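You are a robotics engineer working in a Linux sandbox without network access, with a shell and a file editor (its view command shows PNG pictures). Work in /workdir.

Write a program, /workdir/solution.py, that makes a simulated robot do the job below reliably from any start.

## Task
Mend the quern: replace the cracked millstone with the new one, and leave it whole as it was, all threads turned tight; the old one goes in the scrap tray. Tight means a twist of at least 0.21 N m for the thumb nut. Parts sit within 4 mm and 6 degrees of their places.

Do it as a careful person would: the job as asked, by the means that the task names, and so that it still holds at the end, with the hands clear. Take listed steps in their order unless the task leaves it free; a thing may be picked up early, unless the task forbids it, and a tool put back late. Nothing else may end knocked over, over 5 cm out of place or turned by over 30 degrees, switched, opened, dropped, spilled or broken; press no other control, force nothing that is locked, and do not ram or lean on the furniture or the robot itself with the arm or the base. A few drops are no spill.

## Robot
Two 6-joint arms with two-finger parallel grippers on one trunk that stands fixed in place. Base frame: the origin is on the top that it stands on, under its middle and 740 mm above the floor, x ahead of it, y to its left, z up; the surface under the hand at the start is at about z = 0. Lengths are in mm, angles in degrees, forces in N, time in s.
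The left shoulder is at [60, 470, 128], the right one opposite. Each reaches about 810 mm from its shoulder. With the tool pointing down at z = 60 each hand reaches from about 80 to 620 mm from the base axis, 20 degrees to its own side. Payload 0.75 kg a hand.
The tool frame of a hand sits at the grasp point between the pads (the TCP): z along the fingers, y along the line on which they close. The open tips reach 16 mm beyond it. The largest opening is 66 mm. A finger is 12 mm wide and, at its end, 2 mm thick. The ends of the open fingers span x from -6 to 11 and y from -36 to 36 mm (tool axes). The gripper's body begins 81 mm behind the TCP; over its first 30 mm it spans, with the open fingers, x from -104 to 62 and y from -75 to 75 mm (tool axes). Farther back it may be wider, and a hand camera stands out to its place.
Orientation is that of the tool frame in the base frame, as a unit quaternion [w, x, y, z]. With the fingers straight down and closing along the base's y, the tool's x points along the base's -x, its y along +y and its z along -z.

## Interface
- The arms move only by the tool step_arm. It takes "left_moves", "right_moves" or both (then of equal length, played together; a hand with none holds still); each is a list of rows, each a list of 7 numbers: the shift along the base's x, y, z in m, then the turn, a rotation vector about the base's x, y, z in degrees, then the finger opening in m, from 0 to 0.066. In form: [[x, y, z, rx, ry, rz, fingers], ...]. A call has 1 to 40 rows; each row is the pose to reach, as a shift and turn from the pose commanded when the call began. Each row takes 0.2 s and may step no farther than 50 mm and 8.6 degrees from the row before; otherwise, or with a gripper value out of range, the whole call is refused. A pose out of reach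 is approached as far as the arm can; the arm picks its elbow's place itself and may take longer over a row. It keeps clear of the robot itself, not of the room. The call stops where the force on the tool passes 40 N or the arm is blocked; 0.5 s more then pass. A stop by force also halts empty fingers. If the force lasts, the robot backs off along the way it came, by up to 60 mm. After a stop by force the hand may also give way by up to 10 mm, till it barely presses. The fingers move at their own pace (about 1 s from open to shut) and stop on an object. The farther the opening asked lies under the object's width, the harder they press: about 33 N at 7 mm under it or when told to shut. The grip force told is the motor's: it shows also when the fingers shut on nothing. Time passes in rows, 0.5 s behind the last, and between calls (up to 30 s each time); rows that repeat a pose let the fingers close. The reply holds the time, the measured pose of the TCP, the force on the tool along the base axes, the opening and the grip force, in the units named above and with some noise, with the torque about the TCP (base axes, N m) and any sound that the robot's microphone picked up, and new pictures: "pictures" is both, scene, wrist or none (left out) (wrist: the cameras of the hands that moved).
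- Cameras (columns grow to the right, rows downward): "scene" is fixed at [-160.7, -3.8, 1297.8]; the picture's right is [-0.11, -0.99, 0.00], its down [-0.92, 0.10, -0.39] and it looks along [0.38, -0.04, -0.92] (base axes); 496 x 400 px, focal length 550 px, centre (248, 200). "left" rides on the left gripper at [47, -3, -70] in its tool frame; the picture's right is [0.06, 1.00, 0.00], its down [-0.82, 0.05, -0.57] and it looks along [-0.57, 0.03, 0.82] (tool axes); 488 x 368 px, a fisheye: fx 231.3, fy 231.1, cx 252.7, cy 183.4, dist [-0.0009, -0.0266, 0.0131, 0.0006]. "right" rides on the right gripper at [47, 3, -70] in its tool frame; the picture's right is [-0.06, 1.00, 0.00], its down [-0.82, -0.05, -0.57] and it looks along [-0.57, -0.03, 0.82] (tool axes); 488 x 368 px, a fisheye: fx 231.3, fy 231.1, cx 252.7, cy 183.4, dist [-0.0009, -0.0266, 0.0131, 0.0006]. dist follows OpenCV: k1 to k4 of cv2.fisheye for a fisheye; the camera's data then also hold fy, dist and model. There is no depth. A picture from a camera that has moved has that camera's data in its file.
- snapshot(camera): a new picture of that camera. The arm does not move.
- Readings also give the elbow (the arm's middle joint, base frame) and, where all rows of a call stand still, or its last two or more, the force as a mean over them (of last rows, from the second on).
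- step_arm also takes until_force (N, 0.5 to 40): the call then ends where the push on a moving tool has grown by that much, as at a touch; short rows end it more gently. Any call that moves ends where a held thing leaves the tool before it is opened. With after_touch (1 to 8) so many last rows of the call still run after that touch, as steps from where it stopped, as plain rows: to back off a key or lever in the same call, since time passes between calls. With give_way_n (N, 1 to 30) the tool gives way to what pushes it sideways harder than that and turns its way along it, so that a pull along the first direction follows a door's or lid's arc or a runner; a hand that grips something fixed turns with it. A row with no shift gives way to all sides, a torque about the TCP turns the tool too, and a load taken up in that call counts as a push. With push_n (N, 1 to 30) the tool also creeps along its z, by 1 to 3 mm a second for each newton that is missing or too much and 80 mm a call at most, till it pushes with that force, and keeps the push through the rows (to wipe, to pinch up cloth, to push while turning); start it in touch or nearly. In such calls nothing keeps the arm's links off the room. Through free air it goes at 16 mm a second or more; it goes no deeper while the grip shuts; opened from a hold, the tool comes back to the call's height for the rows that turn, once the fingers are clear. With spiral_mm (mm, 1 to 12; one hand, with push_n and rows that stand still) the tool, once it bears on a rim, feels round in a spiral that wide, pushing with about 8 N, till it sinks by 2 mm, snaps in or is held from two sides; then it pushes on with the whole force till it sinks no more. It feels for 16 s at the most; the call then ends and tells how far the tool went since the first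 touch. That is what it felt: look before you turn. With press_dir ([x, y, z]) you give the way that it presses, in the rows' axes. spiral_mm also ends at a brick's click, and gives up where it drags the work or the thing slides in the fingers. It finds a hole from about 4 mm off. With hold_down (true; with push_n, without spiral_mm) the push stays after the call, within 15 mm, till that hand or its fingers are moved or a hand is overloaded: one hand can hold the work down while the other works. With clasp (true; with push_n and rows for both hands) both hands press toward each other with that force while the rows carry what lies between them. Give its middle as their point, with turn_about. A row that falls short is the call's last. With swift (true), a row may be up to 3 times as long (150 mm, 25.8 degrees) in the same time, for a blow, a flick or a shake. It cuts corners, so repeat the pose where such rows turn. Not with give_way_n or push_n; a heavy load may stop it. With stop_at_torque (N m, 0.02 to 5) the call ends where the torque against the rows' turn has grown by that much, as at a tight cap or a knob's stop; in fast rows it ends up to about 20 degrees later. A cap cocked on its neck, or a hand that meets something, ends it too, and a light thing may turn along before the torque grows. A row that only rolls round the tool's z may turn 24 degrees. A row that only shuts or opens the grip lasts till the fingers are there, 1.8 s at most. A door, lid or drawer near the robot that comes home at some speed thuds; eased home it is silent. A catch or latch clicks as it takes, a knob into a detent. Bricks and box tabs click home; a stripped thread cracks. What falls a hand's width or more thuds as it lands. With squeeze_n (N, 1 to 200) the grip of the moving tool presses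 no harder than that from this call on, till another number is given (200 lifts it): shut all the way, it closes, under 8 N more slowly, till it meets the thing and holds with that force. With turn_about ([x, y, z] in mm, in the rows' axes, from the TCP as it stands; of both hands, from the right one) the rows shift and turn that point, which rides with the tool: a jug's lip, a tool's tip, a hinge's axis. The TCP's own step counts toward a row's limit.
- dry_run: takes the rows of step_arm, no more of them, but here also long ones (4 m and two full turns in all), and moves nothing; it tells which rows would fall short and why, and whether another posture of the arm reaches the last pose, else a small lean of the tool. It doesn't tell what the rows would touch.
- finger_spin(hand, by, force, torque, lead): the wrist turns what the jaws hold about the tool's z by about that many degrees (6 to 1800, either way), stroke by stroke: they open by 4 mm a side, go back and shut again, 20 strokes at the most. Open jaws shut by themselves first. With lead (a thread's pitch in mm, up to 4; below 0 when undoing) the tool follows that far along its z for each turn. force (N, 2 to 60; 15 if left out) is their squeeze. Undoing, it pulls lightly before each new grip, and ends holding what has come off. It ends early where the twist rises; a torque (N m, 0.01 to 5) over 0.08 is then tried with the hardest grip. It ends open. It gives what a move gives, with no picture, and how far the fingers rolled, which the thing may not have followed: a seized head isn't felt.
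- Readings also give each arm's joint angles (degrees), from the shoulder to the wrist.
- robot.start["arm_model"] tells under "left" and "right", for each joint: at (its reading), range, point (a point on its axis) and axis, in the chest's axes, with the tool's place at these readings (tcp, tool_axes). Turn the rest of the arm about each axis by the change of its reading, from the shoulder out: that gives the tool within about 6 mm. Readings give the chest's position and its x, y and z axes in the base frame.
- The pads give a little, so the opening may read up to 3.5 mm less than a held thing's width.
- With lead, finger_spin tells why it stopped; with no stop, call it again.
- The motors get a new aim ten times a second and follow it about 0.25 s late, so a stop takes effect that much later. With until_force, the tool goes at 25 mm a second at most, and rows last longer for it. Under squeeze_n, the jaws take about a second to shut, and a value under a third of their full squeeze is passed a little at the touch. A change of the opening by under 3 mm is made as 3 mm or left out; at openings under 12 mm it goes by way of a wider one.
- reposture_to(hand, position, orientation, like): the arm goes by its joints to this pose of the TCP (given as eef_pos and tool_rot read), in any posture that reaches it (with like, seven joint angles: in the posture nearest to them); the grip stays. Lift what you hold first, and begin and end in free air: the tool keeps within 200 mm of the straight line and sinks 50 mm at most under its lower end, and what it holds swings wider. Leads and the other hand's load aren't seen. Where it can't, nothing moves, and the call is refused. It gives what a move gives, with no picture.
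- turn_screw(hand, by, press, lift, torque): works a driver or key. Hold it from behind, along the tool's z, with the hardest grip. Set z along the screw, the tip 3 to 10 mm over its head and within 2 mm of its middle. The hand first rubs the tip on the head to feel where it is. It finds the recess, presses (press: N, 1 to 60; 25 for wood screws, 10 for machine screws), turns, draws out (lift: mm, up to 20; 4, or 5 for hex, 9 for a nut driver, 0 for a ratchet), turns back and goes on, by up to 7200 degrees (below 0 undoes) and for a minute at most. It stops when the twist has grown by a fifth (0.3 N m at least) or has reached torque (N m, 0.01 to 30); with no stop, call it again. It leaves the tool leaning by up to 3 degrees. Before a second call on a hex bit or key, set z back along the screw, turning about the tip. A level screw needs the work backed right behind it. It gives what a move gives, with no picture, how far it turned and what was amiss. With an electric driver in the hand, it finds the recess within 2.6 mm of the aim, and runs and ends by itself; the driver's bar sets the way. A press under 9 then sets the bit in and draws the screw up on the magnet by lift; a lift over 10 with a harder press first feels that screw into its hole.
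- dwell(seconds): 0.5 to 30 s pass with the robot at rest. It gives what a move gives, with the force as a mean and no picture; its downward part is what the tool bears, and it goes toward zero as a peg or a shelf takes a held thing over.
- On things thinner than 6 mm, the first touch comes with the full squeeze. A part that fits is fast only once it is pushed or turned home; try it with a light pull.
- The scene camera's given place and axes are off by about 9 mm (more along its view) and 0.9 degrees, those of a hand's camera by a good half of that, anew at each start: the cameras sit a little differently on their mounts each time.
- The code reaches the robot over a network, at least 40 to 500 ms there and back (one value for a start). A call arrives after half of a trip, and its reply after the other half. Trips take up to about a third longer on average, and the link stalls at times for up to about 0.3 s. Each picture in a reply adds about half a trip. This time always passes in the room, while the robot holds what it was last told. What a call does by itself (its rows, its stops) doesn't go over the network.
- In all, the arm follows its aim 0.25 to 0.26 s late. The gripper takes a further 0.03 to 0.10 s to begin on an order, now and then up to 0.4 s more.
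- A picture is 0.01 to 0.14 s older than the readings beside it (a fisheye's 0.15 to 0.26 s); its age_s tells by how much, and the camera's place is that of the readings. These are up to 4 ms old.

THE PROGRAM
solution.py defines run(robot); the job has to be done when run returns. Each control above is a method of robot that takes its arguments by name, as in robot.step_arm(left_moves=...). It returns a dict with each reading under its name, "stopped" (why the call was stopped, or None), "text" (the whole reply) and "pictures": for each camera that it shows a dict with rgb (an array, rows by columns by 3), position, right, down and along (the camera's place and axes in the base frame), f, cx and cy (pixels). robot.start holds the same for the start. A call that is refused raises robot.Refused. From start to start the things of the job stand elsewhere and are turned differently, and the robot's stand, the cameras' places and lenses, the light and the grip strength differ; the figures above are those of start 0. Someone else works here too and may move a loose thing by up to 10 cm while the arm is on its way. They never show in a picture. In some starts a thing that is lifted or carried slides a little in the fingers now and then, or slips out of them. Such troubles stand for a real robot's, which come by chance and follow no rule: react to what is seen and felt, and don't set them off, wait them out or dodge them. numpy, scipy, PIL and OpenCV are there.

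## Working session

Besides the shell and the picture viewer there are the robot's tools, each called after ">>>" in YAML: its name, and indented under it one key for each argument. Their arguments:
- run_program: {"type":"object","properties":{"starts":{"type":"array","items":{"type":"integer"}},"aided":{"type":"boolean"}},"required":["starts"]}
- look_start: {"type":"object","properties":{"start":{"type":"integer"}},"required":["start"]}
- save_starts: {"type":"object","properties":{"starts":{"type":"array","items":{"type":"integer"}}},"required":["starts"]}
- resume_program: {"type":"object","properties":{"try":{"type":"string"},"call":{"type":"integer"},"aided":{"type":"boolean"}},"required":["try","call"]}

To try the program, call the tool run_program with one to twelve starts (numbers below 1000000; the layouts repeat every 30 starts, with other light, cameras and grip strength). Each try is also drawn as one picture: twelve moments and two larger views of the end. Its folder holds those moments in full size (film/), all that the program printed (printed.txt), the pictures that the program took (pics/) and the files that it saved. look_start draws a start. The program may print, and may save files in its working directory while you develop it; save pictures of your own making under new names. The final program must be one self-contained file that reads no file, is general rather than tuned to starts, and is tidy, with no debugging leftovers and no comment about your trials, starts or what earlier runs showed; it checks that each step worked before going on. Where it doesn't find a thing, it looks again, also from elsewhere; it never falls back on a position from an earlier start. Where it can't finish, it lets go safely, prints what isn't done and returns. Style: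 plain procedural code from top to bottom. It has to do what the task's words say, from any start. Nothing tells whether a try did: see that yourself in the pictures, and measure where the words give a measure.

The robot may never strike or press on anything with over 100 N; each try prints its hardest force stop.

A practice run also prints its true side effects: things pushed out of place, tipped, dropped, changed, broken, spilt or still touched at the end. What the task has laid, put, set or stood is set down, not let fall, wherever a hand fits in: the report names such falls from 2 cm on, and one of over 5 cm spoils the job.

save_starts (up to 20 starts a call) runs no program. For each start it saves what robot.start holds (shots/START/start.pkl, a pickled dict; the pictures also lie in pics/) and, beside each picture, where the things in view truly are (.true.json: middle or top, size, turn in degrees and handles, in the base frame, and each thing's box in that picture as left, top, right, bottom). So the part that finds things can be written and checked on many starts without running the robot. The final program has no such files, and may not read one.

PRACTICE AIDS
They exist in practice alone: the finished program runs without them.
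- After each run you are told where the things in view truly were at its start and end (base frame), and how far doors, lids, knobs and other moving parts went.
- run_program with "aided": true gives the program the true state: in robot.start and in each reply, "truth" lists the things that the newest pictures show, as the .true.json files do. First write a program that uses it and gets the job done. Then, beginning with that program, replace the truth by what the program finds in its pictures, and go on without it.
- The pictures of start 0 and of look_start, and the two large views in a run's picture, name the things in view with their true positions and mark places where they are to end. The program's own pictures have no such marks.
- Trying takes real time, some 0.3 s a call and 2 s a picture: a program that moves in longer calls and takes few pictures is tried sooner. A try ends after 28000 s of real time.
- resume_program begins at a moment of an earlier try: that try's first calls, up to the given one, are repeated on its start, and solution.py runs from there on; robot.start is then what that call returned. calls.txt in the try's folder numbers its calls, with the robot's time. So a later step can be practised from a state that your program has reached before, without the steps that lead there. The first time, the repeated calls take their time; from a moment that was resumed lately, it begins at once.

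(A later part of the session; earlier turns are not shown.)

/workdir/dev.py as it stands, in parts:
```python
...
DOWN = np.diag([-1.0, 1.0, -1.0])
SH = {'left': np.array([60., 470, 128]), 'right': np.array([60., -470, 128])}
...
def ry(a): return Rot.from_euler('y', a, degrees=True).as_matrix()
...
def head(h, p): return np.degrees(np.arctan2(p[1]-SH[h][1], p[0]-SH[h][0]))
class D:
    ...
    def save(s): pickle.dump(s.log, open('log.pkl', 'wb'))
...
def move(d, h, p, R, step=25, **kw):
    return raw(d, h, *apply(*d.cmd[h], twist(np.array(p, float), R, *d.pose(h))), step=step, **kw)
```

```bash
cd /workdir; cat > vis.py <<'EOF'
import numpy as np, cv2, json, pickle
from scipy.spatial.transform import Rotation as Rot
from scipy.ndimage import map_coordinates
def frame(R=np.eye(3), p=(0, 0, 0)):
    T = np.eye(4); T[:3, :3] = R; T[:3, 3] = p; return T
def rz(a): return Rot.from_euler('z', a, degrees=True).as_matrix()
def inv(T): return frame(T[:3, :3].T, -T[:3, :3].T @ T[:3, 3])
def xf(T, P): return np.asarray(P, float) @ T[:3, :3].T + T[:3, 3]
def camT(pic):
    R = np.array([pic['right'], pic['down'], pic['along']]).T
    return frame(Rot.from_matrix(R).as_matrix(), pic['position'])
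def load(f):
    p = json.load(open(f.replace('.png', '.json'))); p['rgb'] = cv2.imread(f)[:, :, ::-1].copy(); return p
def project(pic, P):
    if 'dist' not in pic: return P[..., :2]/P[..., 2:]*pic['f'] + [pic['cx'], pic['cy']]
    r = np.hypot(P[..., 0], P[..., 1]) + 1e-9; t = np.arctan2(r, P[..., 2]); k = pic['dist']; s = t*t
    d = t*(1+s*(k[0]+s*(k[1]+s*(k[2]+s*k[3]))))/r
    return np.stack([P[..., 0]*d*pic['f']+pic['cx'], P[..., 1]*d*pic['fy']+pic['cy']], -1)
def rays(pic, px):
    px = np.asarray(px, float)
    x = (px[..., 0]-pic['cx'])/pic['f']; y = (px[..., 1]-pic['cy'])/pic.get('fy', pic['f'])
    if 'dist' not in pic: v = np.stack([x, y, np.ones_like(x)], -1); return v/np.linalg.norm(v, axis=-1, keepdims=True)
    d = np.hypot(x, y)+1e-9; t = d.copy(); k = pic['dist']
    for _ in range(8): s = t*t; t = d/(1+s*(k[0]+s*(k[1]+s*(k[2]+s*k[3]))))
    return np.stack([x/d*np.sin(t), y/d*np.sin(t), np.cos(t)], -1)
# solids: ('cyl', x, y, r, z0, z1) ('tube', rin, rout, z0, z1) ('box', x0, x1, y0, y1, z0, z1)
def span(o, d, lo, hi):
    d = np.where(abs(d) < 1e-9, 1e-9, d); a = (lo-o)/d; b = (hi-o)/d
    return np.minimum(a, b), np.maximum(a, b)
def span_round(o, d, r):
    a = (d[:, :2]**2).sum(1)+1e-12; b = d[:, :2] @ o[:2]; c = b*b-a*(o[:2] @ o[:2]-r*r)
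    s = np.sqrt(np.maximum(c, 0)); return np.where(c > 0, (-b-s)/a, 9), np.where(c > 0, (-b+s)/a, 9)
def blocked(solids, eye, P, m=0.3):
    d = P-eye; hit = np.zeros(len(P), bool)
    for s in solids:
        a, b = span(eye[2], d[:, 2], s[-2]+m, s[-1]-m); a = np.maximum(a, 0); b = np.minimum(b, 1)
        if s[0] == 'box':
            for k in (0, 1):
                u, v = span(eye[k], d[:, k], s[1+2*k]+m, s[2+2*k]-m); a = np.maximum(a, u); b = np.minimum(b, v)
            hit |= a < b
        elif s[0] == 'cyl':
            u, v = span_round(eye-[s[1], s[2], 0], d, s[3]-m); hit |= np.maximum(a, u) < np.minimum(b, v)
        else:
            u, v = span_round(eye, d, s[2]-m); a = np.maximum(a, u); b = np.minimum(b, v)
            u, v = span_round(eye, d, s[1]+m); hit |= (a < b) & ((a < u) | (b > v))
    return hit
def circle(x, y, r, z, n):
    a = np.arange(n)*2*np.pi/n; c, s = np.cos(a), np.sin(a)
    return np.c_[x+r*c, y+r*s, np.full(n, z)], np.c_[-s, c, 0*a]
def line(a, b, n):
    a = np.array(a, float); b = np.array(b, float); t = (np.arange(n)+.5)/n
    return a+(b-a)*t[:, None], np.tile((b-a)/np.linalg.norm(b-a), (n, 1))
def edges(s, eye, N=None):
    out = []
    if s[0] == 'box':
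        _, x0, x1, y0, y1, z0, z1 = s; c = [(x0, y0), (x1, y0), (x1, y1), (x0, y1)]
        for k in range(4):
            n = 12
            out += [line((*c[k], z), (*c[k-1], z), n) for z in (z0, z1)] + [line((*c[k], z0), (*c[k], z1), 4)]
        return out
    x, y, r = (s[1], s[2], s[3]) if s[0] == 'cyl' else (0, 0, s[2])
    out = [circle(x, y, r, z, 48) for z in s[-2:]]
    if s[0] == 'tube': out.append(circle(0, 0, s[1], s[-1], 48))
    D = np.hypot(eye[0]-x, eye[1]-y)
    for g in (-1, 1):
        a = np.arctan2(eye[1]-y, eye[0]-x)+g*np.arccos(min(1, r/D)); q = (x+r*np.cos(a), y+r*np.sin(a))
        out.append(line((*q, s[-2]), (*q, s[-1]), 6))
    return out
def contour(solids, eye):
    E = [e for s in solids for e in edges(s, eye)]
    return np.vstack([e[0] for e in E]), np.vstack([e[1] for e in E])
def sample(img, px):
    sh = px.shape[:-1]; q = px.reshape(-1, sh[-1], 2).astype(np.float32)
    return cv2.remap(img, q[..., 0], q[..., 1], cv2.INTER_LINEAR, borderMode=cv2.BORDER_REPLICATE).reshape(*sh, -1)
def prep(pic):
    im = pic['rgb'].astype(np.float32); g = im.mean(2, keepdims=True)
    return cv2.GaussianBlur(g+2*(im-g), (0, 0), 0.7)
def search(img, px, nrm, reach):
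    s = np.arange(-reach-1.5, reach+1.51, 0.5); tan = nrm[:, ::-1]*[-1, 1]
    v = sum(sample(img, px[:, None]+nrm[:, None]*s[None, :, None]+tan[:, None]*k) for k in (-1.2, 0, 1.2))/3
    g = np.linalg.norm(v[:, 4:]-v[:, :-4], axis=2)/np.sqrt(v[:, 2:-2].mean(2).clip(0)+15); s = s[2:-2]
    peak = (g[:, 1:-1] >= g[:, :-2]) & (g[:, 1:-1] > g[:, 2:])
    sc = np.where(peak, np.minimum(g[:, 1:-1], 3+0.2*g[:, 1:-1])*np.exp(-0.5*(s[1:-1]/reach*1.3)**2), 0)
    k = sc.argmax(1)+1; i = np.arange(len(px)); a, b, c = g[i, k-1], g[i, k], g[i, k+1]
    return s[k]+0.25*(a-c)/np.minimum(a-2*b+c, -1e-6)*(sc.max(1) > 0), b*(sc.max(1) > 0)
def step(v): return frame(Rot.from_rotvec(v[3:], degrees=True).as_matrix(), v[:3])
def draw(pic, items, scale=3, out=None):
    im = cv2.resize(pic['rgb'][:, :, ::-1], None, fx=scale, fy=scale, interpolation=cv2.INTER_CUBIC)
    im = (255*(im/255.)**0.7).astype(np.uint8)
    for px, col in items:
        for x, y in px:
            if abs(x) < 2000 and abs(y) < 2000: cv2.circle(im, (int(round((x+.5)*scale-.5)), int(round((y+.5)*scale-.5))), 1, col, -1)
    if out: cv2.imwrite(out, im)
    return im
EOF
cat > geo.py <<'EOF'
G = dict(bw=78, bz=35, ri=54, ro=61, rz=60, lr=45, sz=89, nr=12, nz=115, sq=8, hub=15, cz0=115, cz1=124, aw=8, ax=87, az=122, wx=-64, wr=19, wz0=115, wz1=131, hx=77, hr=9, nutr=15, nutz=137, ro2=59, rz2=54, sr=45)
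def base(g): return [('box', -g['bw'], g['bw'], -g['bw'], g['bw'], 11, g['bz']), ('tube', g['ri'], g['ro'], g['rz2'], g['rz']), ('tube', g['ri'], g['ro2'], g['bz'], g['rz2']), ('cyl', 0, 0, g['lr'], g['bz'], 65)]
def stone(g): return [('cyl', 0, 0, g['sr'], 65, g['sz']), ('cyl', 0, 0, g['nr'], g['sz'], g['nz']), ('box', -g['sq'], g['sq'], -g['sq'], g['sq'], g['nz'], 123)]
def crank(g): return [('box', -g['hub'], g['hub'], -g['hub'], g['hub'], g['cz0'], g['cz1']), ('box', g['wx'], g['ax'], -g['aw'], g['aw'], g['cz0'], g['az']), ('cyl', g['wx'], 0, g['wr'], g['wz0'], g['wz1']), ('cyl', g['hx'], 0, g['hr'], g['az'], 160)]
def nut(g): return [('cyl', 0, 0, g['nutr'], 124, g['nutz'])]
EOF
cat > t1.py <<'EOF'
from vis import *; import geo, sys
g=geo.G; S=geo.base(g)+geo.stone(g)+geo.crank(g)+geo.nut(g)
Q=frame(rz(-48),[310.7,-4.8,0]); ims=[]
for f in ['runs/004_start0/pics/002_right.png','runs/005_start0/pics/014_left.png','runs/005_start0/pics/013_right.png','runs/003_start0/pics/008_left.png']:
    pic=load(f); T=inv(camT(pic))@Q; eye=inv(T)[:3,3]
    P,D=contour(S,eye); v=~blocked(S,eye,P)
    ims.append(draw(pic,[(project(pic,xf(T,P[v])),(0,255,0))])[:850,200:1150])
cv2.imwrite('v/a.png',np.vstack([np.hstack(ims[:2]),np.hstack(ims[2:])]))
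EOF
python3 t1.py
```

```text
(no output)
```

View /workdir/v/a.png

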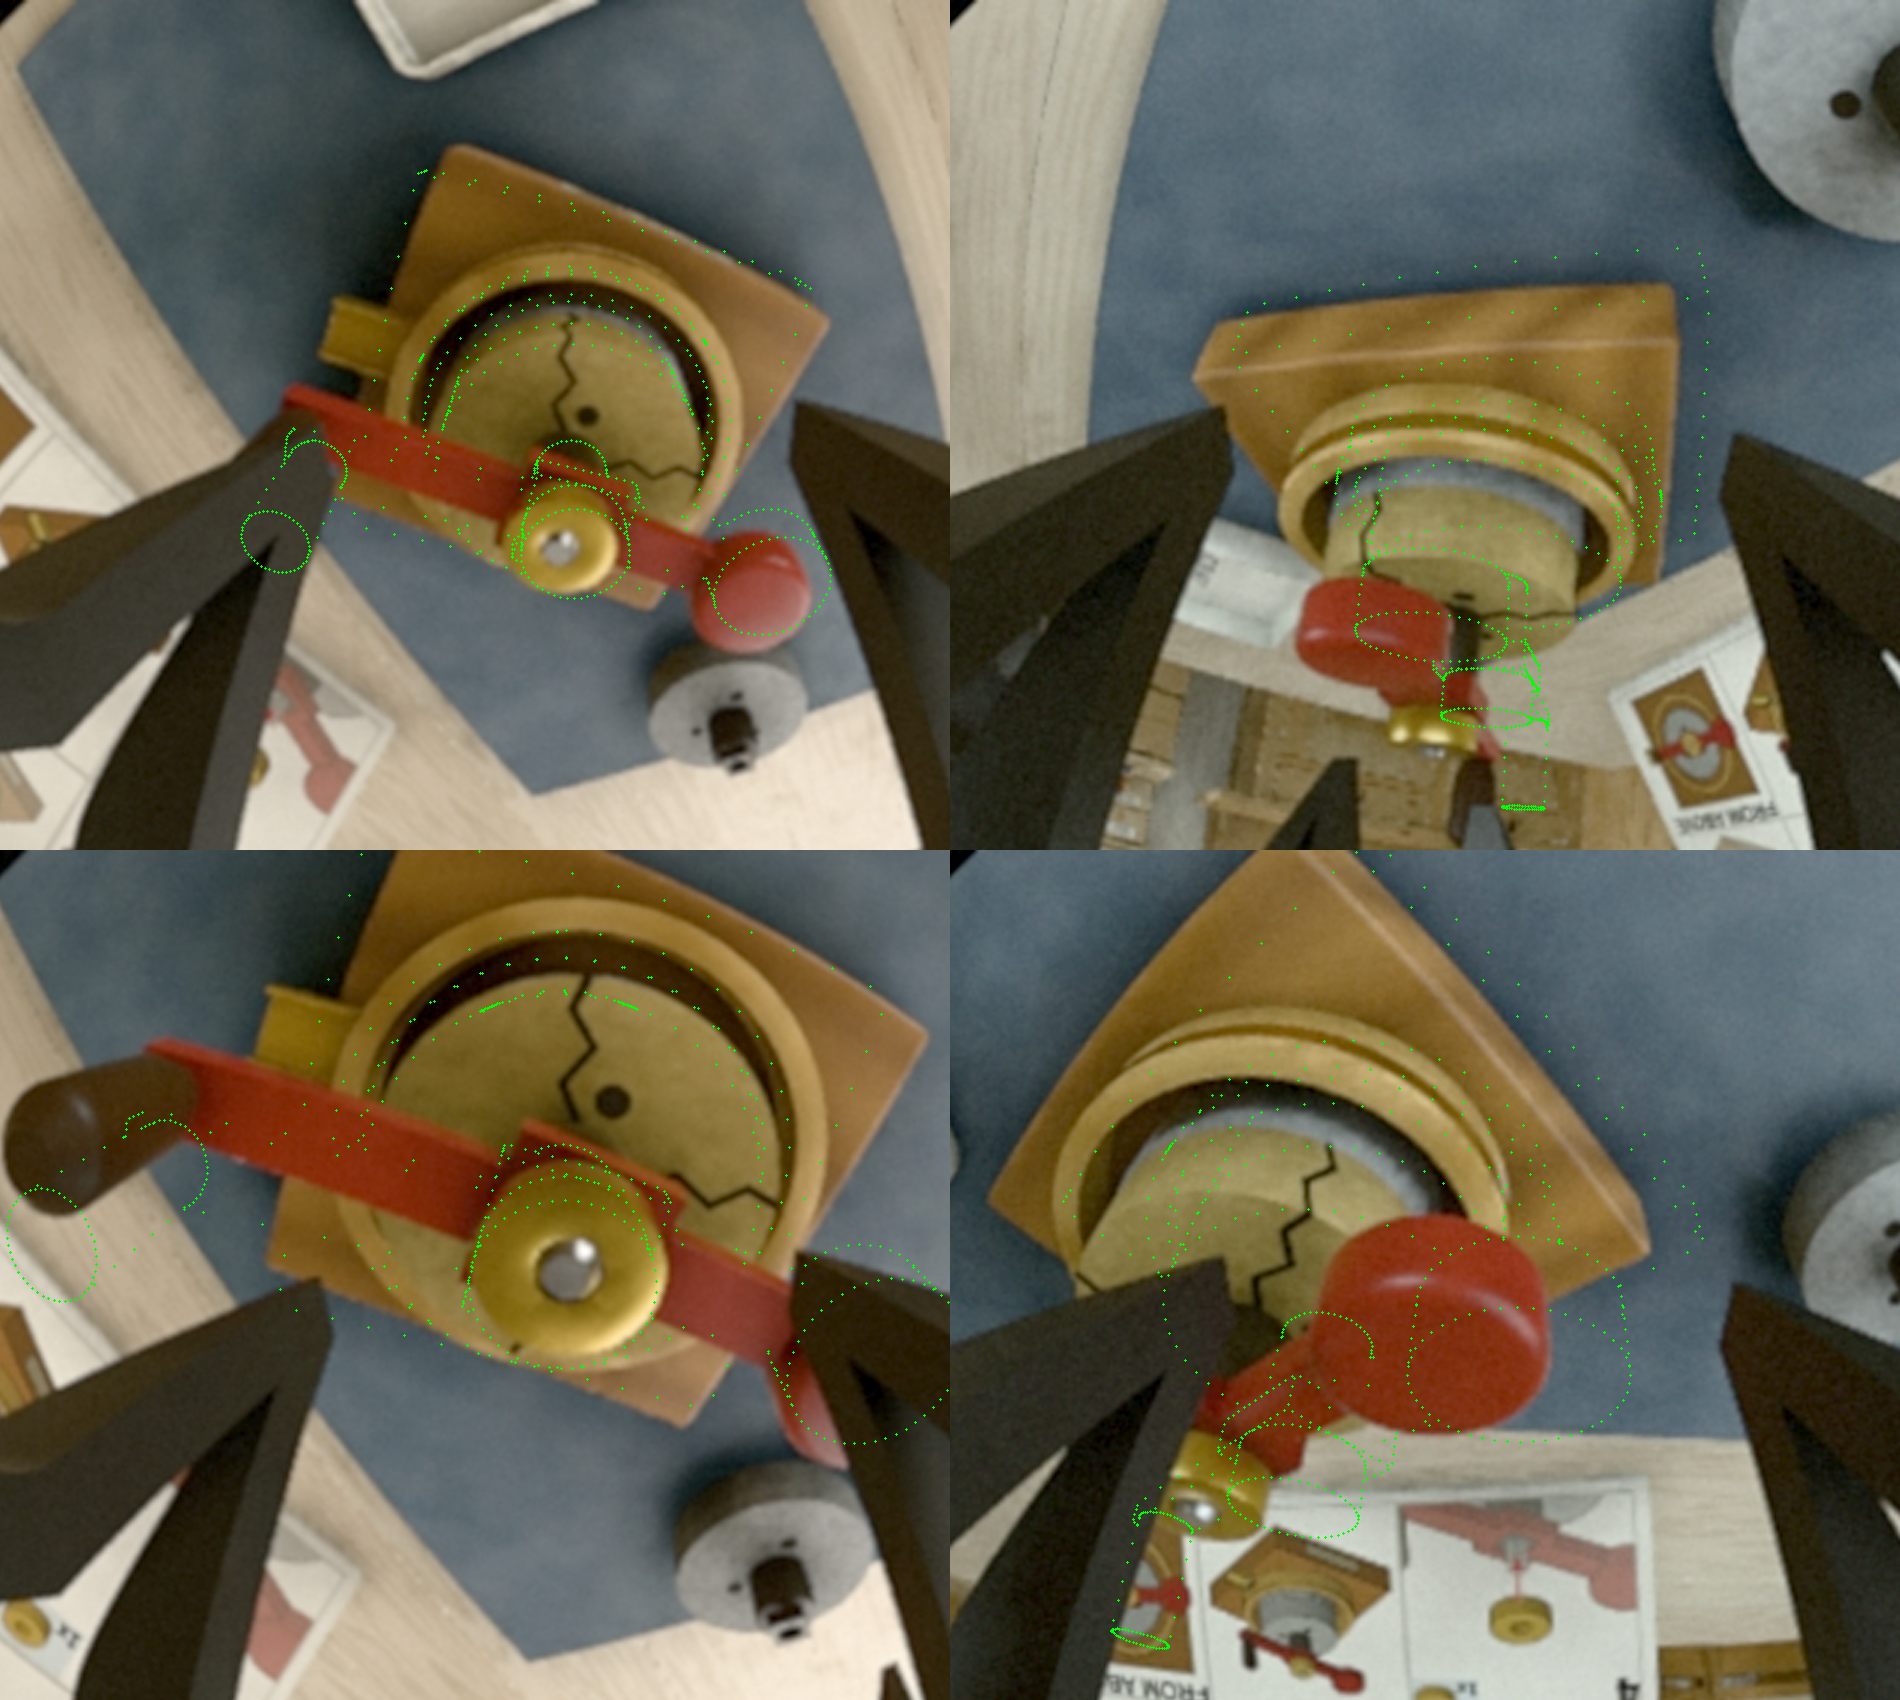

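```bash
cd /workdir; cat >> vis.py <<'EOF'
def free_mask(pic):
    if 'free' in pic: return pic['free']
    im = cv2.GaussianBlur(pic['rgb'], (0, 0), 1.5).astype(np.float32)
    dark = ((im.max(2) < 62) & (im.max(2)-im.min(2) < 16)).astype(np.uint8)
    dark = cv2.morphologyEx(dark, cv2.MORPH_OPEN, np.ones((5, 5)))
    n, lab, st, _ = cv2.connectedComponentsWithStats(dark)
    big = np.isin(lab, [k for k in range(1, n) if st[k, 4] > 3000]).astype(np.uint8)
    m = cv2.dilate(big, np.ones((9, 9))) == 0; m[:3] = m[-3:] = False; m[:, :3] = m[:, -3:] = False
    pic['free'] = m; return m
def usable(pic, px):
    m = free_mask(pic); q = np.round(px).astype(int)
    return m[q[..., 1].clip(0, m.shape[0]-1), q[..., 0].clip(0, m.shape[1]-1)]
def view(pic, T, P, D):
    px = project(pic, xf(T, P)); t = project(pic, xf(T, P+0.1*D))-px; t /= np.linalg.norm(t, axis=1, keepdims=True)+1e-12
    return px, t[:, ::-1]*[-1, 1]
def coarse(pic, T, S, centre, yaws=range(-9, 10, 3), reach=32):
    im = cv2.GaussianBlur(prep(pic), (0, 0), 1); l = np.sqrt(im.mean(2).clip(0)+15)
    gx = cv2.Sobel(im, cv2.CV_32F, 1, 0)/4; gy = cv2.Sobel(im, cv2.CV_32F, 0, 1)/4
    maps = []
    for a in np.arange(8)*np.pi/8:
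        g = np.linalg.norm(gx*np.cos(a)+gy*np.sin(a), axis=2)-np.linalg.norm(gy*np.cos(a)-gx*np.sin(a), axis=2)
        g = np.clip(g/l, 0, 2.0); g[~free_mask(pic)] = 0.3
        maps.append(np.pad(cv2.GaussianBlur(g.astype(np.float32), (0, 0), 1.5), 200, constant_values=0.3))
    maps = np.array(maps); sh = np.arange(-reach, reach+1, 2); best = (-1,)
    for y in yaws:
      for sc in (0.95, 1, 1.05):
        U = T @ frame(rz(y)); c = xf(U, centre); U[:3, 3] += c*(sc-1); c = c*sc
        eye = inv(U)[:3, 3]; P, D = contour(S, eye); v = ~blocked(S, eye, P); px, n = view(pic, U, P[v], D[v])
        o = np.round(np.arctan2(n[:, 1], n[:, 0])/np.pi*8).astype(int) % 8; q = np.round(px).astype(int).clip(-150, [600, 500])+200
        s = sum(maps[k, b-reach:b+reach+1:2, a-reach:a+reach+1:2] for k, (a, b) in zip(o, q))/len(o)
        j, i = np.unravel_index(s.argmax(), s.shape)
        if s.max() > best[0]: best = (s.max(), U, c, sh[i], sh[j])
    s, U, c, du, dv = best
    U[:3, 3] += rays(pic, project(pic, c)+[du, dv])*np.linalg.norm(c)-c
    return U
def fit(pic, T, S, centre, reaches=(8, 6, 4, 3, 3, 2, 2), sig=(10, 10, 10, 4, 4, 6)):
    img = prep(pic); C = frame(p=centre); T0 = T
    for reach in reaches:
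        eye = inv(T)[:3, 3]; P, D = contour(S, eye); px, n = view(pic, T, P, D)
        v = ~blocked(S, eye, P) & usable(pic, px); P, px, n = P[v], px[v], n[v]
        off, g = search(img, px, n, reach); tgt = px+n*off[:, None]; w0 = np.clip((g-0.5)/1.5, 0, 1)
        for it in range(4):
            f = lambda v: ((project(pic, xf(T@C@step(v)@inv(C), P))-tgt)*n).sum(1)
            r = f(np.zeros(6)); J = np.array([(f(e*1e-3)-r)/1e-3 for e in np.eye(6)]).T
            w = w0/(1+(r/(reach/4))**2)**1.0
            E = inv(C)@inv(T0)@T@C; e = np.r_[E[:3, 3], Rot.from_matrix(E[:3, :3]).as_rotvec(degrees=True)]
            H = J.T@(J*w[:, None])+np.diag(4/np.array(sig)**2)
            T = T@C@step(-np.linalg.solve(H, J.T@(w*r)+4*e/np.array(sig)**2))@inv(C)
    return T, dict(px=px, tgt=tgt, r=r, w0=w0, v=v, n=n, good=np.mean((abs(r) < 1) & (w0 > 0.2)))
EOF
cat > cal.py <<'EOF'
from vis import *; import geo, sys, glob
from scipy.optimize import least_squares
np.set_printoptions(precision=1,suppress=True)
g=dict(geo.G); mk=lambda g: geo.base(g)+geo.stone(g)+geo.crank(g)+geo.nut(g)
Q=frame(rz(-48),[310.7,-4.8,0]); ctr=np.array([0,0,90.])
fs=['runs/004_start0/pics/002_right.png','runs/005_start0/pics/014_left.png','runs/005_start0/pics/013_right.png','runs/003_start0/pics/008_left.png','runs/004_start0/pics/004_right.png','runs/003_start0/pics/007_left.png','runs/003_start0/pics/003_left.png','runs/003_start0/pics/005_left.png','runs/005_start0/pics/024_right.png','runs/003_start0/pics/002_left.png','runs/005_start0/pics/000_right.png']
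pics=[load(f) for f in fs]; Ts=[]
for pic in pics:
    T=coarse(pic,inv(camT(pic))@Q,mk(g),ctr); T,i=fit(pic,T,mk(g),ctr); Ts.append(T)
keys=[k for k in g if k not in('bw','sr','cz0','sq','nz')]
for reach in (6,5,4,3,3,2,2):
    data=[]
    for k,pic in enumerate(pics):
        Ts[k],i=fit(pic,Ts[k],mk(g),ctr,reaches=(reach,reach)); data.append(i)
    def res(x):
        gg=dict(g); gg.update({k:g[k]+x[j] for j,k in enumerate(keys)}); S=mk(gg); out=[x[:len(keys)]*0.3]
        for k,pic in enumerate(pics):
            T=Ts[k]@step(x[len(keys)+6*k:][:6]); P,D=contour(S,inv(Ts[k])[:3,3]); i=data[k]
            out.append(((project(pic,xf(T,P[i['v']]))-i['tgt'])*i['n']).sum(1)*np.sqrt(i['w0']))
        return np.concatenate(out)
    x=least_squares(res,np.zeros(len(keys)+6*len(pics)),loss='cauchy',f_scale=reach/4,max_nfev=5).x
    g.update({k:round(float(g[k]+x[j]),2) for j,k in enumerate(keys)})
    Ts=[Ts[k]@step(x[len(keys)+6*k:][:6]) for k in range(len(pics))]
print(g); ims=[]
for k,pic in enumerate(pics):
    T,i=fit(pic,Ts[k],mk(g),ctr,reaches=(2,2)); E=camT(pic)@T@inv(Q)
    print(fs[k][5:],round(i['good'],2),'apparent shift at nut',xf(E,[311,-5,130])-[311,-5,130],'rot',Rot.from_matrix(E[:3,:3]).as_rotvec(degrees=True))
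    ims.append(draw(pic,[(i['px'],(0,255,0))])[:850,200:1150])
cv2.imwrite('v/a.png',np.vstack([np.hstack(ims[:2]),np.hstack(ims[2:4])]))
EOF
time python3 cal.py
```

```text
/workdir/vis.py:52: RuntimeWarning: invalid value encountered in divide
  return a+(b-a)*t[:, None], np.tile((b-a)/np.linalg.norm(b-a), (n, 1))
numpy/linalg/_linalg.py:2431: RuntimeWarning: invalid value encountered in det
  r = _umath_linalg.det(a, signature=signature)
Traceback (most recent call last):
  File "/workdir/cal.py", line 14, in <module>
    Ts[k],i=fit(pic,Ts[k],mk(g),ctr,reaches=(reach,reach)); data.append(i)
            ~~~^^^^^^^^^^^^^^^^^^^^^^^^^^^^^^^^^^^^^^^^^^^
  File "/workdir/vis.py", line 140, in fit
    E = inv(C)@inv(T0)@T@C; e = np.r_[E[:3, 3], Rot.from_matrix(E[:3, :3]).as_rotvec(degrees=True)]
                                                ~~~~~~~~~~~~~~~^^^^^^^^^^^
  File "scipy/spatial/transform/_rotation.pyx", line 1159, in scipy.spatial.transform._rotation.Rotation.from_matrix
numpy.linalg.LinAlgError: SVD did not converge

real	0m39.323s
user	0m42.999s
sys	0m0.160s
```

View /workdir/v/a.png

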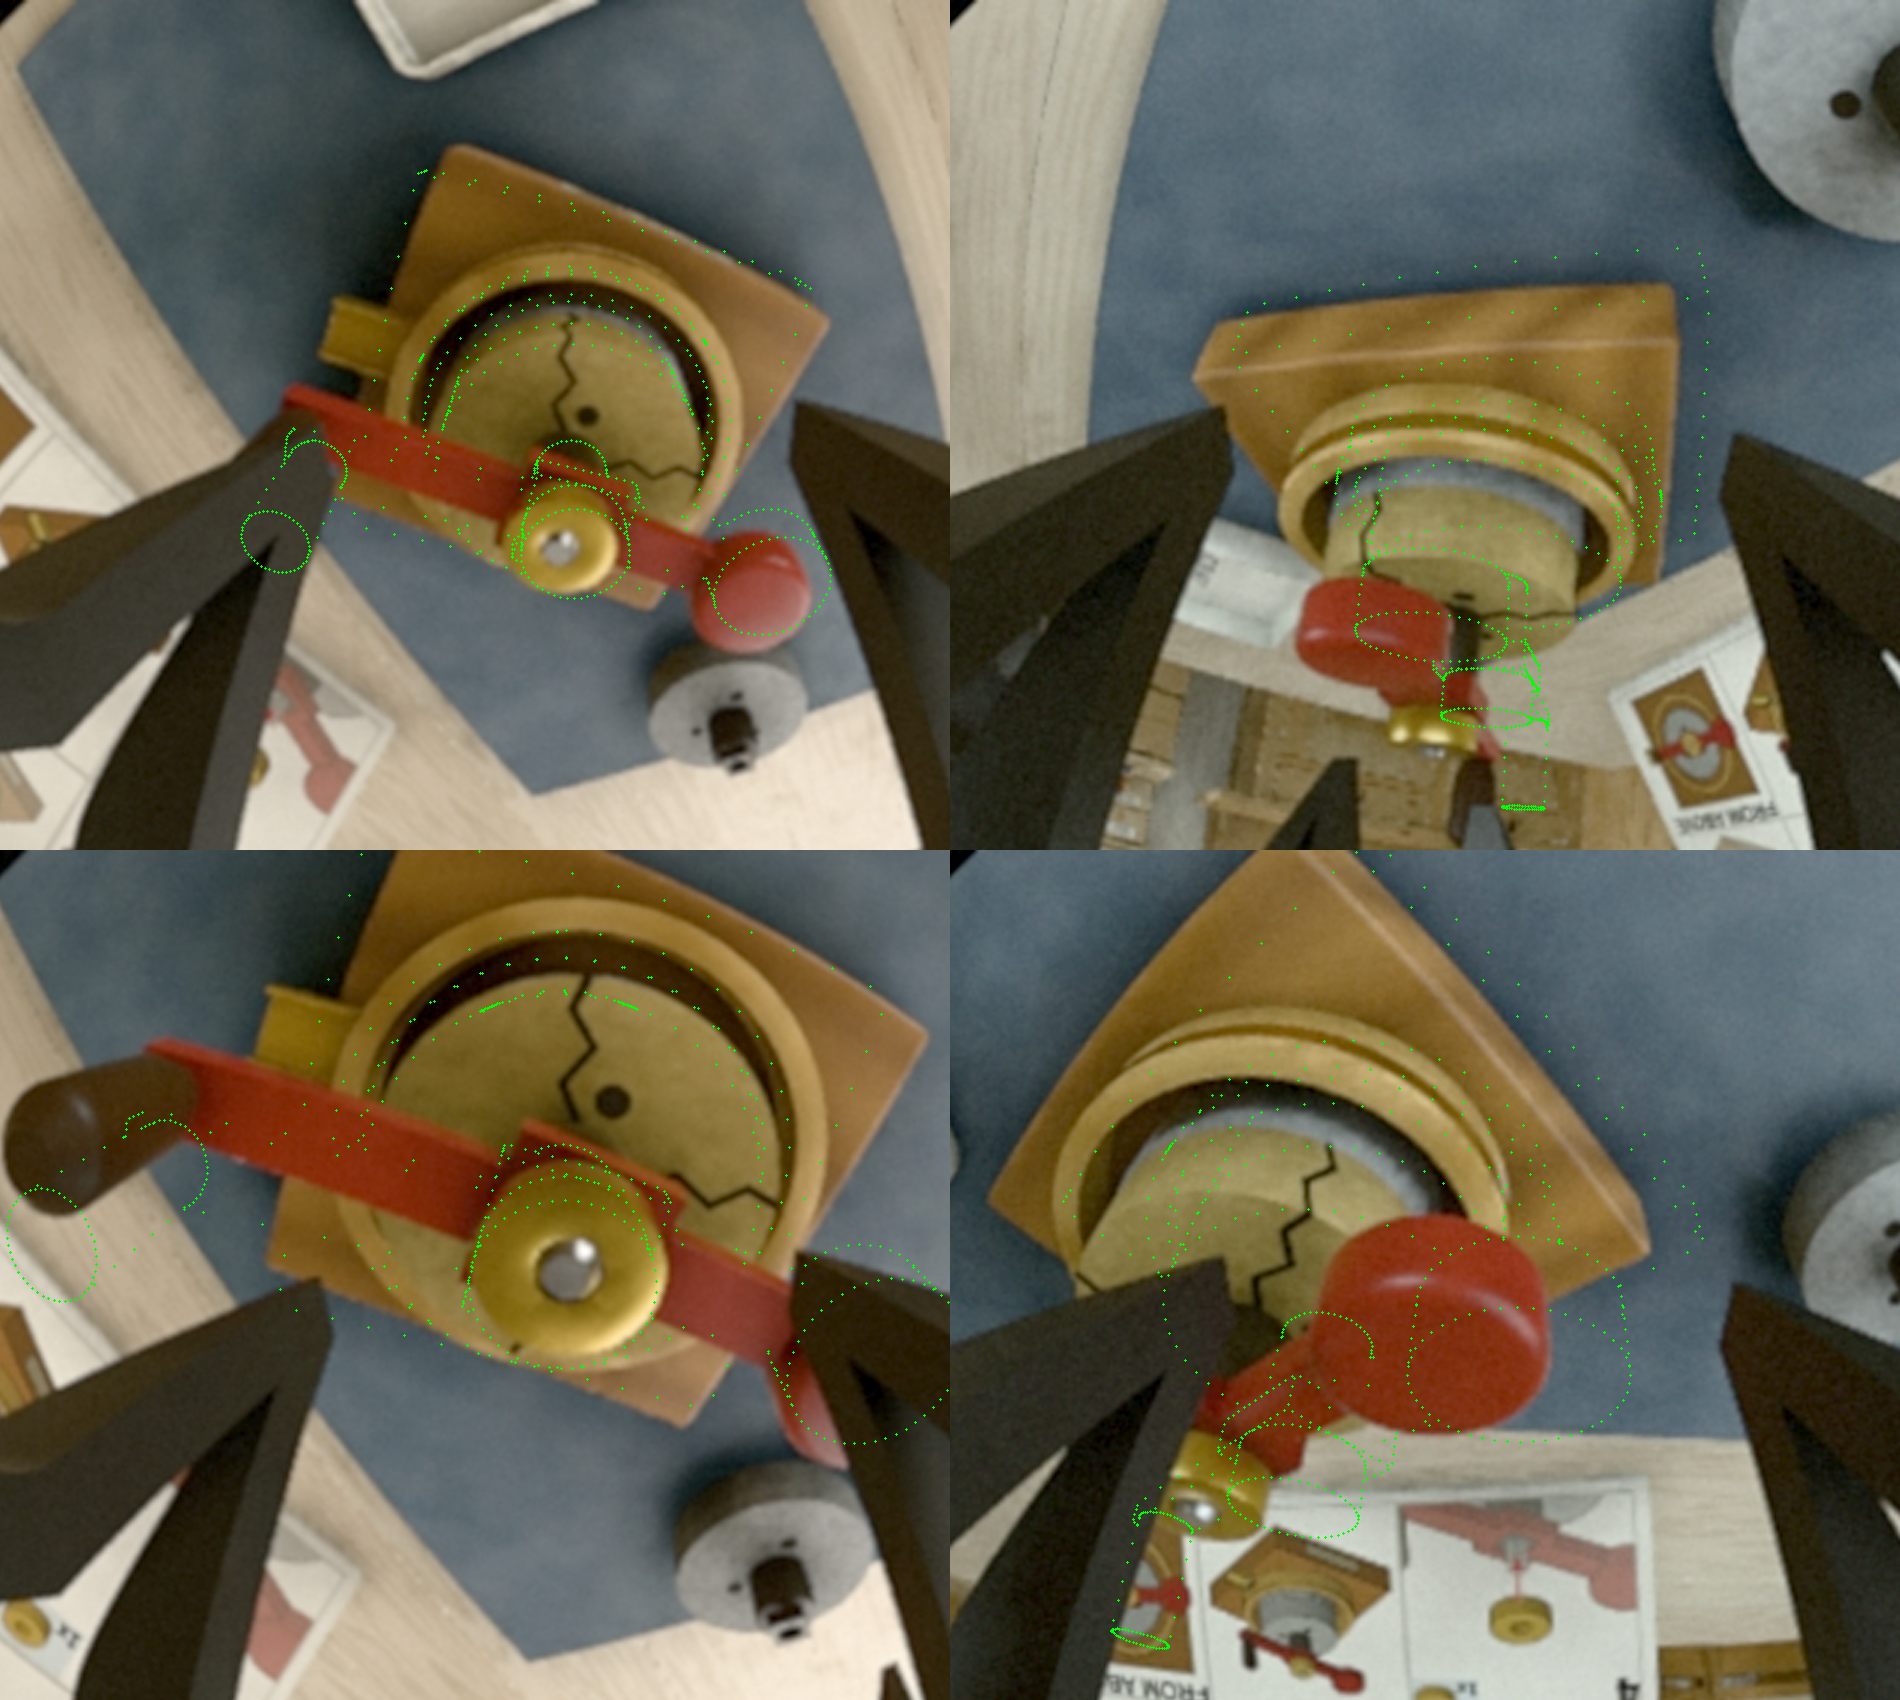

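```bash
cd /workdir; sed -i "s/('bw','sr','cz0','sq','nz')/('bw','sr','cz0','sq','nz','az','nr')/; s/\[:850,200:1150\]/[:850,200:1150]/; s/np.hstack(ims\[2:4\])\]))/np.hstack(ims[2:4])])[::1,::1])/" cal.py; export OMP_NUM_THREADS=1; time python3 cal.py && python3 -c "
import cv2; a=cv2.imread('v/a.png'); cv2.imwrite('v/a.png',cv2.resize(a,None,fx=.7,fy=.7,interpolation=cv2.INTER_AREA))"
```

```text
/workdir/vis.py:52: RuntimeWarning: invalid value encountered in divide
  return a+(b-a)*t[:, None], np.tile((b-a)/np.linalg.norm(b-a), (n, 1))
numpy/linalg/_linalg.py:2431: RuntimeWarning: invalid value encountered in det
  r = _umath_linalg.det(a, signature=signature)
Traceback (most recent call last):
  File "/workdir/cal.py", line 14, in <module>
    Ts[k],i=fit(pic,Ts[k],mk(g),ctr,reaches=(reach,reach)); data.append(i)
            ~~~^^^^^^^^^^^^^^^^^^^^^^^^^^^^^^^^^^^^^^^^^^^
  File "/workdir/vis.py", line 140, in fit
    E = inv(C)@inv(T0)@T@C; e = np.r_[E[:3, 3], Rot.from_matrix(E[:3, :3]).as_rotvec(degrees=True)]
                                                ~~~~~~~~~~~~~~~^^^^^^^^^^^
  File "scipy/spatial/transform/_rotation.pyx", line 1159, in scipy.spatial.transform._rotation.Rotation.from_matrix
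numpy.linalg.LinAlgError: SVD did not converge

real	0m43.132s
user	0m42.801s
sys	0m0.202s
```

```bash
cd /workdir; python3 - <<'EOF'
s=open('vis.py').read()
s=s.replace("""    x, y, r = (s[1], s[2], s[3]) if s[0] == 'cyl' else (0, 0, s[2])
    out = [circle(x, y, r, z, 48) for z in s[-2:]]
    if s[0] == 'tube': out.append(circle(0, 0, s[1], s[-1], 48))
""","""    if s[0] == 'ring':
        P, D = circle(0, 0, (s[1]+s[2])/2, (s[3]+s[4])/2, 60); n = np.cross(D, P-eye); n /= np.linalg.norm(n, axis=1, keepdims=True)
        return [(P+n*g*(s[2]-s[1])/2, D) for g in (-1, 1)]
    x, y, r = (s[1], s[2], s[3]) if s[0] == 'cyl' else (0, 0, s[2])
    out = [circle(x, y, r, z, 48) for z in (s[-2:] if s[0] == 'cyl' else s[-2:-1])]
""")
s=s.replace("""    for s in solids:
        a, b = span(eye[2]""","""    for s in solids:
        m = 0.3 if s[0] != 'ring' else (s[2]-s[1])*0.17
        a, b = span(eye[2]""")
open('vis.py','w').write(s)
s=open('geo.py').read()
s=s.replace("('tube', g['ri'], g['ro'], g['rz2'], g['rz']), ('tube', g['ri'], g['ro2'], g['bz'], g['rz2'])","('ring', g['rm']-g['rr'], g['rm']+g['rr'], g['rz']-g['rr'], g['rz']+g['rr']), ('tube', g['ro2']-4, g['ro2'], g['bz'], g['rz']-2)")
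s=s.replace("bz=35, ri=54, ro=61, rz=60","bz=35, rm=58, rr=4, rz=58").replace("rz2=54, ","").replace("ro2=59","ro2=60")
open('geo.py','w').write(s)
s=open('cal.py').read()
s=s.replace("x[:len(keys)]*0.3","x[:len(keys)]*1.0").replace("    Ts=[Ts[k]@step","    print(g)\n    Ts=[Ts[k]@step").replace("'az','nr')","'az','nr','cz1')").replace("(6,5,4,3,3,2,2)","(5,4,3,2,2)")
open('cal.py','w').write(s)
EOF
export OMP_NUM_THREADS=1; time python3 cal.py && python3 -c "
import cv2; a=cv2.imread('v/a.png'); cv2.imwrite('v/a.png',cv2.resize(a,None,fx=.7,fy=.7,interpolation=cv2.INTER_AREA))"
```

```text
{'bw': 78, 'bz': 37.34, 'rm': 59.55, 'rr': 4.7, 'rz': 58.79, 'lr': 45.37, 'sz': 88.74, 'nr': 12, 'nz': 115, 'sq': 8, 'hub': 14.9, 'cz0': 115, 'cz1': 124, 'aw': 8.06, 'ax': 85.02, 'az': 122, 'wx': -64.0, 'wr': 18.58, 'wz0': 114.5, 'wz1': 129.43, 'hx': 75.64, 'hr': 9.16, 'nutr': 14.98, 'nutz': 136.01, 'ro2': 62.0, 'sr': 45}
{'bw': 78, 'bz': 37.22, 'rm': 60.34, 'rr': 4.51, 'rz': 60.16, 'lr': 45.82, 'sz': 88.27, 'nr': 12, 'nz': 115, 'sq': 8, 'hub': 14.83, 'cz0': 115, 'cz1': 124, 'aw': 7.9, 'ax': 83.68, 'az': 122, 'wx': -63.27, 'wr': 18.43, 'wz0': 114.78, 'wz1': 129.14, 'hx': 74.47, 'hr': 9.23, 'nutr': 14.78, 'nutz': 136.02, 'ro2': 62.83, 'sr': 45}
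{'bw': 78, 'bz': 36.98, 'rm': 60.47, 'rr': 4.41, 'rz': 60.26, 'lr': 45.87, 'sz': 88.03, 'nr': 12, 'nz': 115, 'sq': 8, 'hub': 14.85, 'cz0': 115, 'cz1': 124, 'aw': 7.8, 'ax': 83.87, 'az': 122, 'wx': -63.23, 'wr': 18.46, 'wz0': 114.88, 'wz1': 128.92, 'hx': 74.29, 'hr': 9.31, 'nutr': 14.76, 'nutz': 136.05, 'ro2': 63.01, 'sr': 45}
{'bw': 78, 'bz': 37.06, 'rm': 60.48, 'rr': 4.4, 'rz': 60.34, 'lr': 45.92, 'sz': 88.0, 'nr': 12, 'nz': 115, 'sq': 8, 'hub': 14.85, 'cz0': 115, 'cz1': 124, 'aw': 7.75, 'ax': 83.99, 'az': 122, 'wx': -63.24, 'wr': 18.46, 'wz0': 115.09, 'wz1': 128.97, 'hx': 74.31, 'hr': 9.36, 'nutr': 14.77, 'nutz': 136.23, 'ro2': 63.12, 'sr': 45}
{'bw': 78, 'bz': 37.13, 'rm': 60.5, 'rr': 4.39, 'rz': 60.35, 'lr': 45.94, 'sz': 88.07, 'nr': 12, 'nz': 115, 'sq': 8, 'hub': 14.86, 'cz0': 115, 'cz1': 124, 'aw': 7.76, 'ax': 84.27, 'az': 122, 'wx': -63.26, 'wr': 18.47, 'wz0': 115.2, 'wz1': 129.01, 'hx': 74.33, 'hr': 9.38, 'nutr': 14.79, 'nutz': 136.21, 'ro2': 63.29, 'sr': 45}
{'bw': 78, 'bz': 37.13, 'rm': 60.5, 'rr': 4.39, 'rz': 60.35, 'lr': 45.94, 'sz': 88.07, 'nr': 12, 'nz': 115, 'sq': 8, 'hub': 14.86, 'cz0': 115, 'cz1': 124, 'aw': 7.76, 'ax': 84.27, 'az': 122, 'wx': -63.26, 'wr': 18.47, 'wz0': 115.2, 'wz1': 129.01, 'hx': 74.33, 'hr': 9.38, 'nutr': 14.79, 'nutz': 136.21, 'ro2': 63.29, 'sr': 45}
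004_start0/pics/002_right.png 0.75 apparent shift at nut [ 0.8 -6.9  5.4] rot [ 1.7  1.6 -7.5]
005_start0/pics/014_left.png 0.65 apparent shift at nut [-16.9  -3.9  14.3] rot [-1.7 -2.6 -2.7]
005_start0/pics/013_right.png 0.71 apparent shift at nut [-3.5 -3.7  4.6] rot [ 1.4  1.8 -8. ]
003_start0/pics/008_left.png 0.57 apparent shift at nut [-14.8 -16.8  12.3] rot [-0.5 -1.6  0.8]
004_start0/pics/004_right.png 0.8 apparent shift at nut [-4.2 -3.3  5.4] rot [ 1.4  1.7 -7.5]
003_start0/pics/007_left.png 0.57 apparent shift at nut [-10.6 -18.2   9.2] rot [-1.  -0.9 -0.6]
003_start0/pics/003_left.png 0.85 apparent shift at nut [ -7.1 -11.9   9.2] rot [-1.6 -2.2 -2.4]
003_start0/pics/005_left.png 0.76 apparent shift at nut [ -8.1 -10.9   8.7] rot [-1.6 -2.2 -2.4]
005_start0/pics/024_right.png 0.7 apparent shift at nut [-3.1 -3.7  4.7] rot [ 1.5  1.8 -7.6]
003_start0/pics/002_left.png 0.81 apparent shift at nut [ -3.2 -17.9  14.9] rot [-2.6 -2.6 -1.8]
005_start0/pics/000_right.png 0.72 apparent shift at nut [6.6 1.8 8.7] rot [ 2.2  2.1 -7.2]
real	0m31.177s
user	0m30.897s
sys	0m0.268s
```

View /workdir/v/a.png

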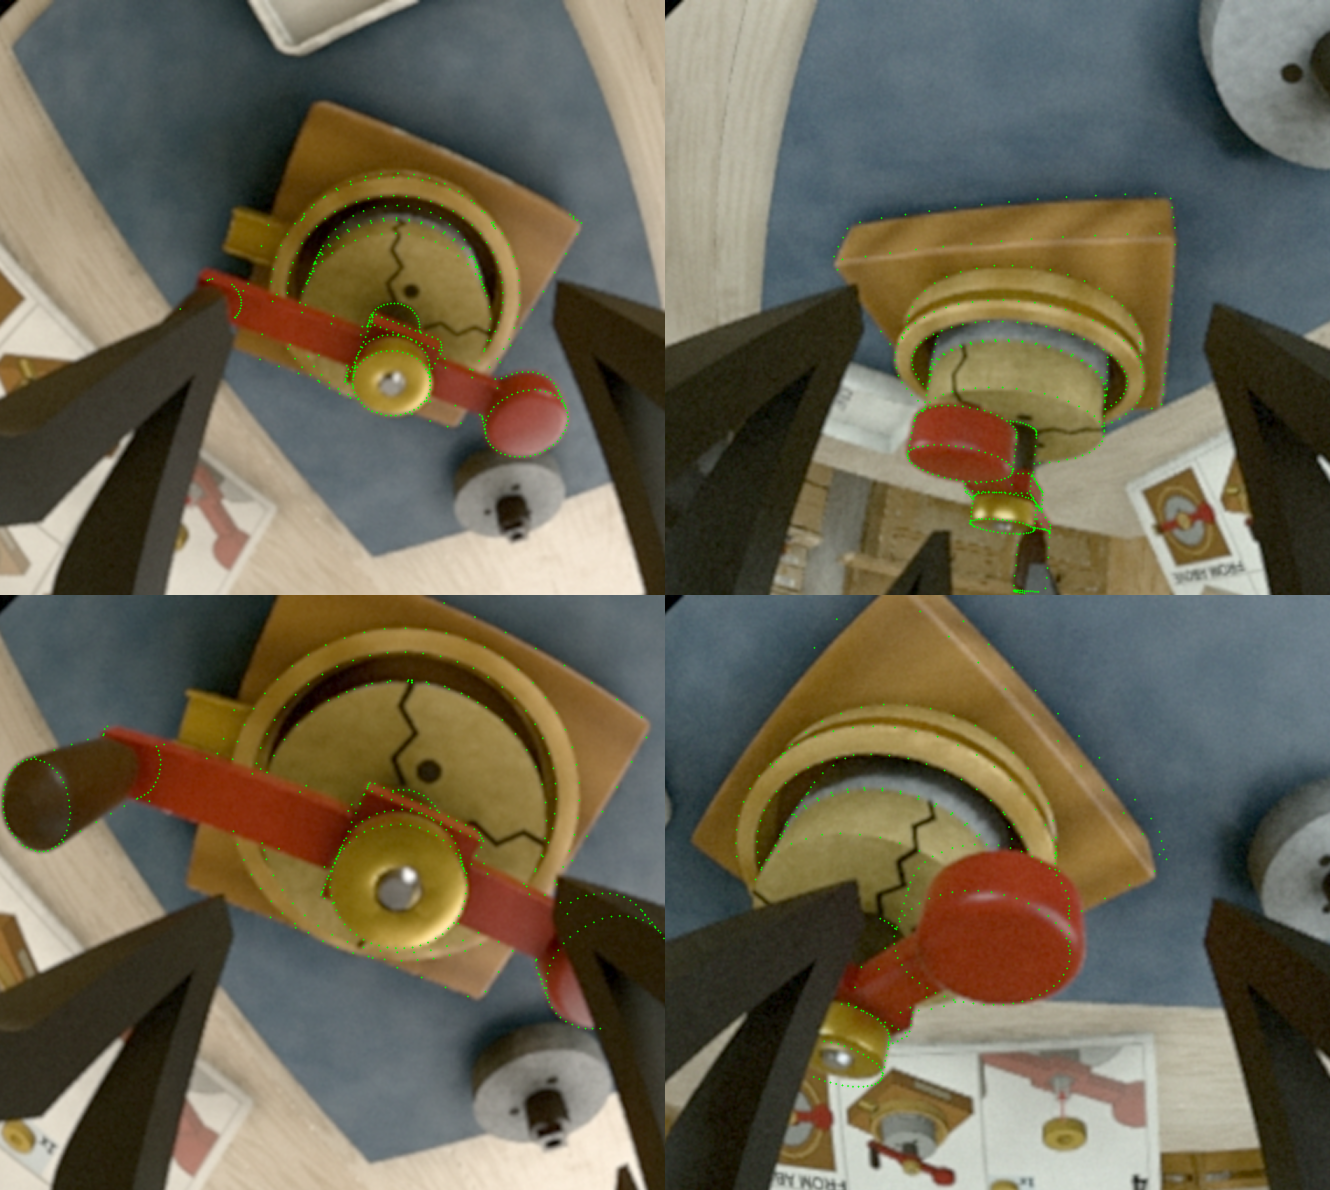

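```bash
cd /workdir; cat > solution.py <<'EOF'
import sys; sys.path.insert(0, '/workdir')
from dev import *
def run(robot):
    d = D(robot)
    nut = np.array(d.T['thumb nut']['centre']); rng = np.random.default_rng(1)
    for h in ('left', 'right'):
        o = 'left' if h == 'right' else 'right'
        move(d, o, [250, 330*np.sign(SH[o][1]), 260], DOWN)
        a = head(h, nut); u = np.array([np.cos(np.radians(a)), np.sin(np.radians(a)), 0]); v = np.cross([0, 0, 1], u)
        V = [(-40, 0, 200, 0, r) for r in (0, 60, 120, 160, 100, 30, -40, -100, -160, -80, 0)]
        V += [(0, 0, 200, 20, 0), (0, 0, 200, 35, 0), (0, 0, 200, 35, 70), (0, 0, 200, 35, 160), (0, 0, 200, 35, 60), (0, 0, 200, 35, -70), (0, 0, 240, 20, 0), (-100, 0, 250, 0, 0), (-150, 0, 200, 10, 0), (-150, 0, 140, 30, 0), (-120, 80, 160, 20, -30), (-120, -80, 160, 20, 30), (-60, 0, 220, 0, 0)]
        for du, dv, z, t, r in V:
            p = nut + du*u + dv*v; p[2] = z
            R = rz(a) @ ry(-t) @ rz(r) @ DOWN
            move(d, h, p, R, hold=2, pics='wrist')
    d.save()
EOF
```

```text
(no output)
```

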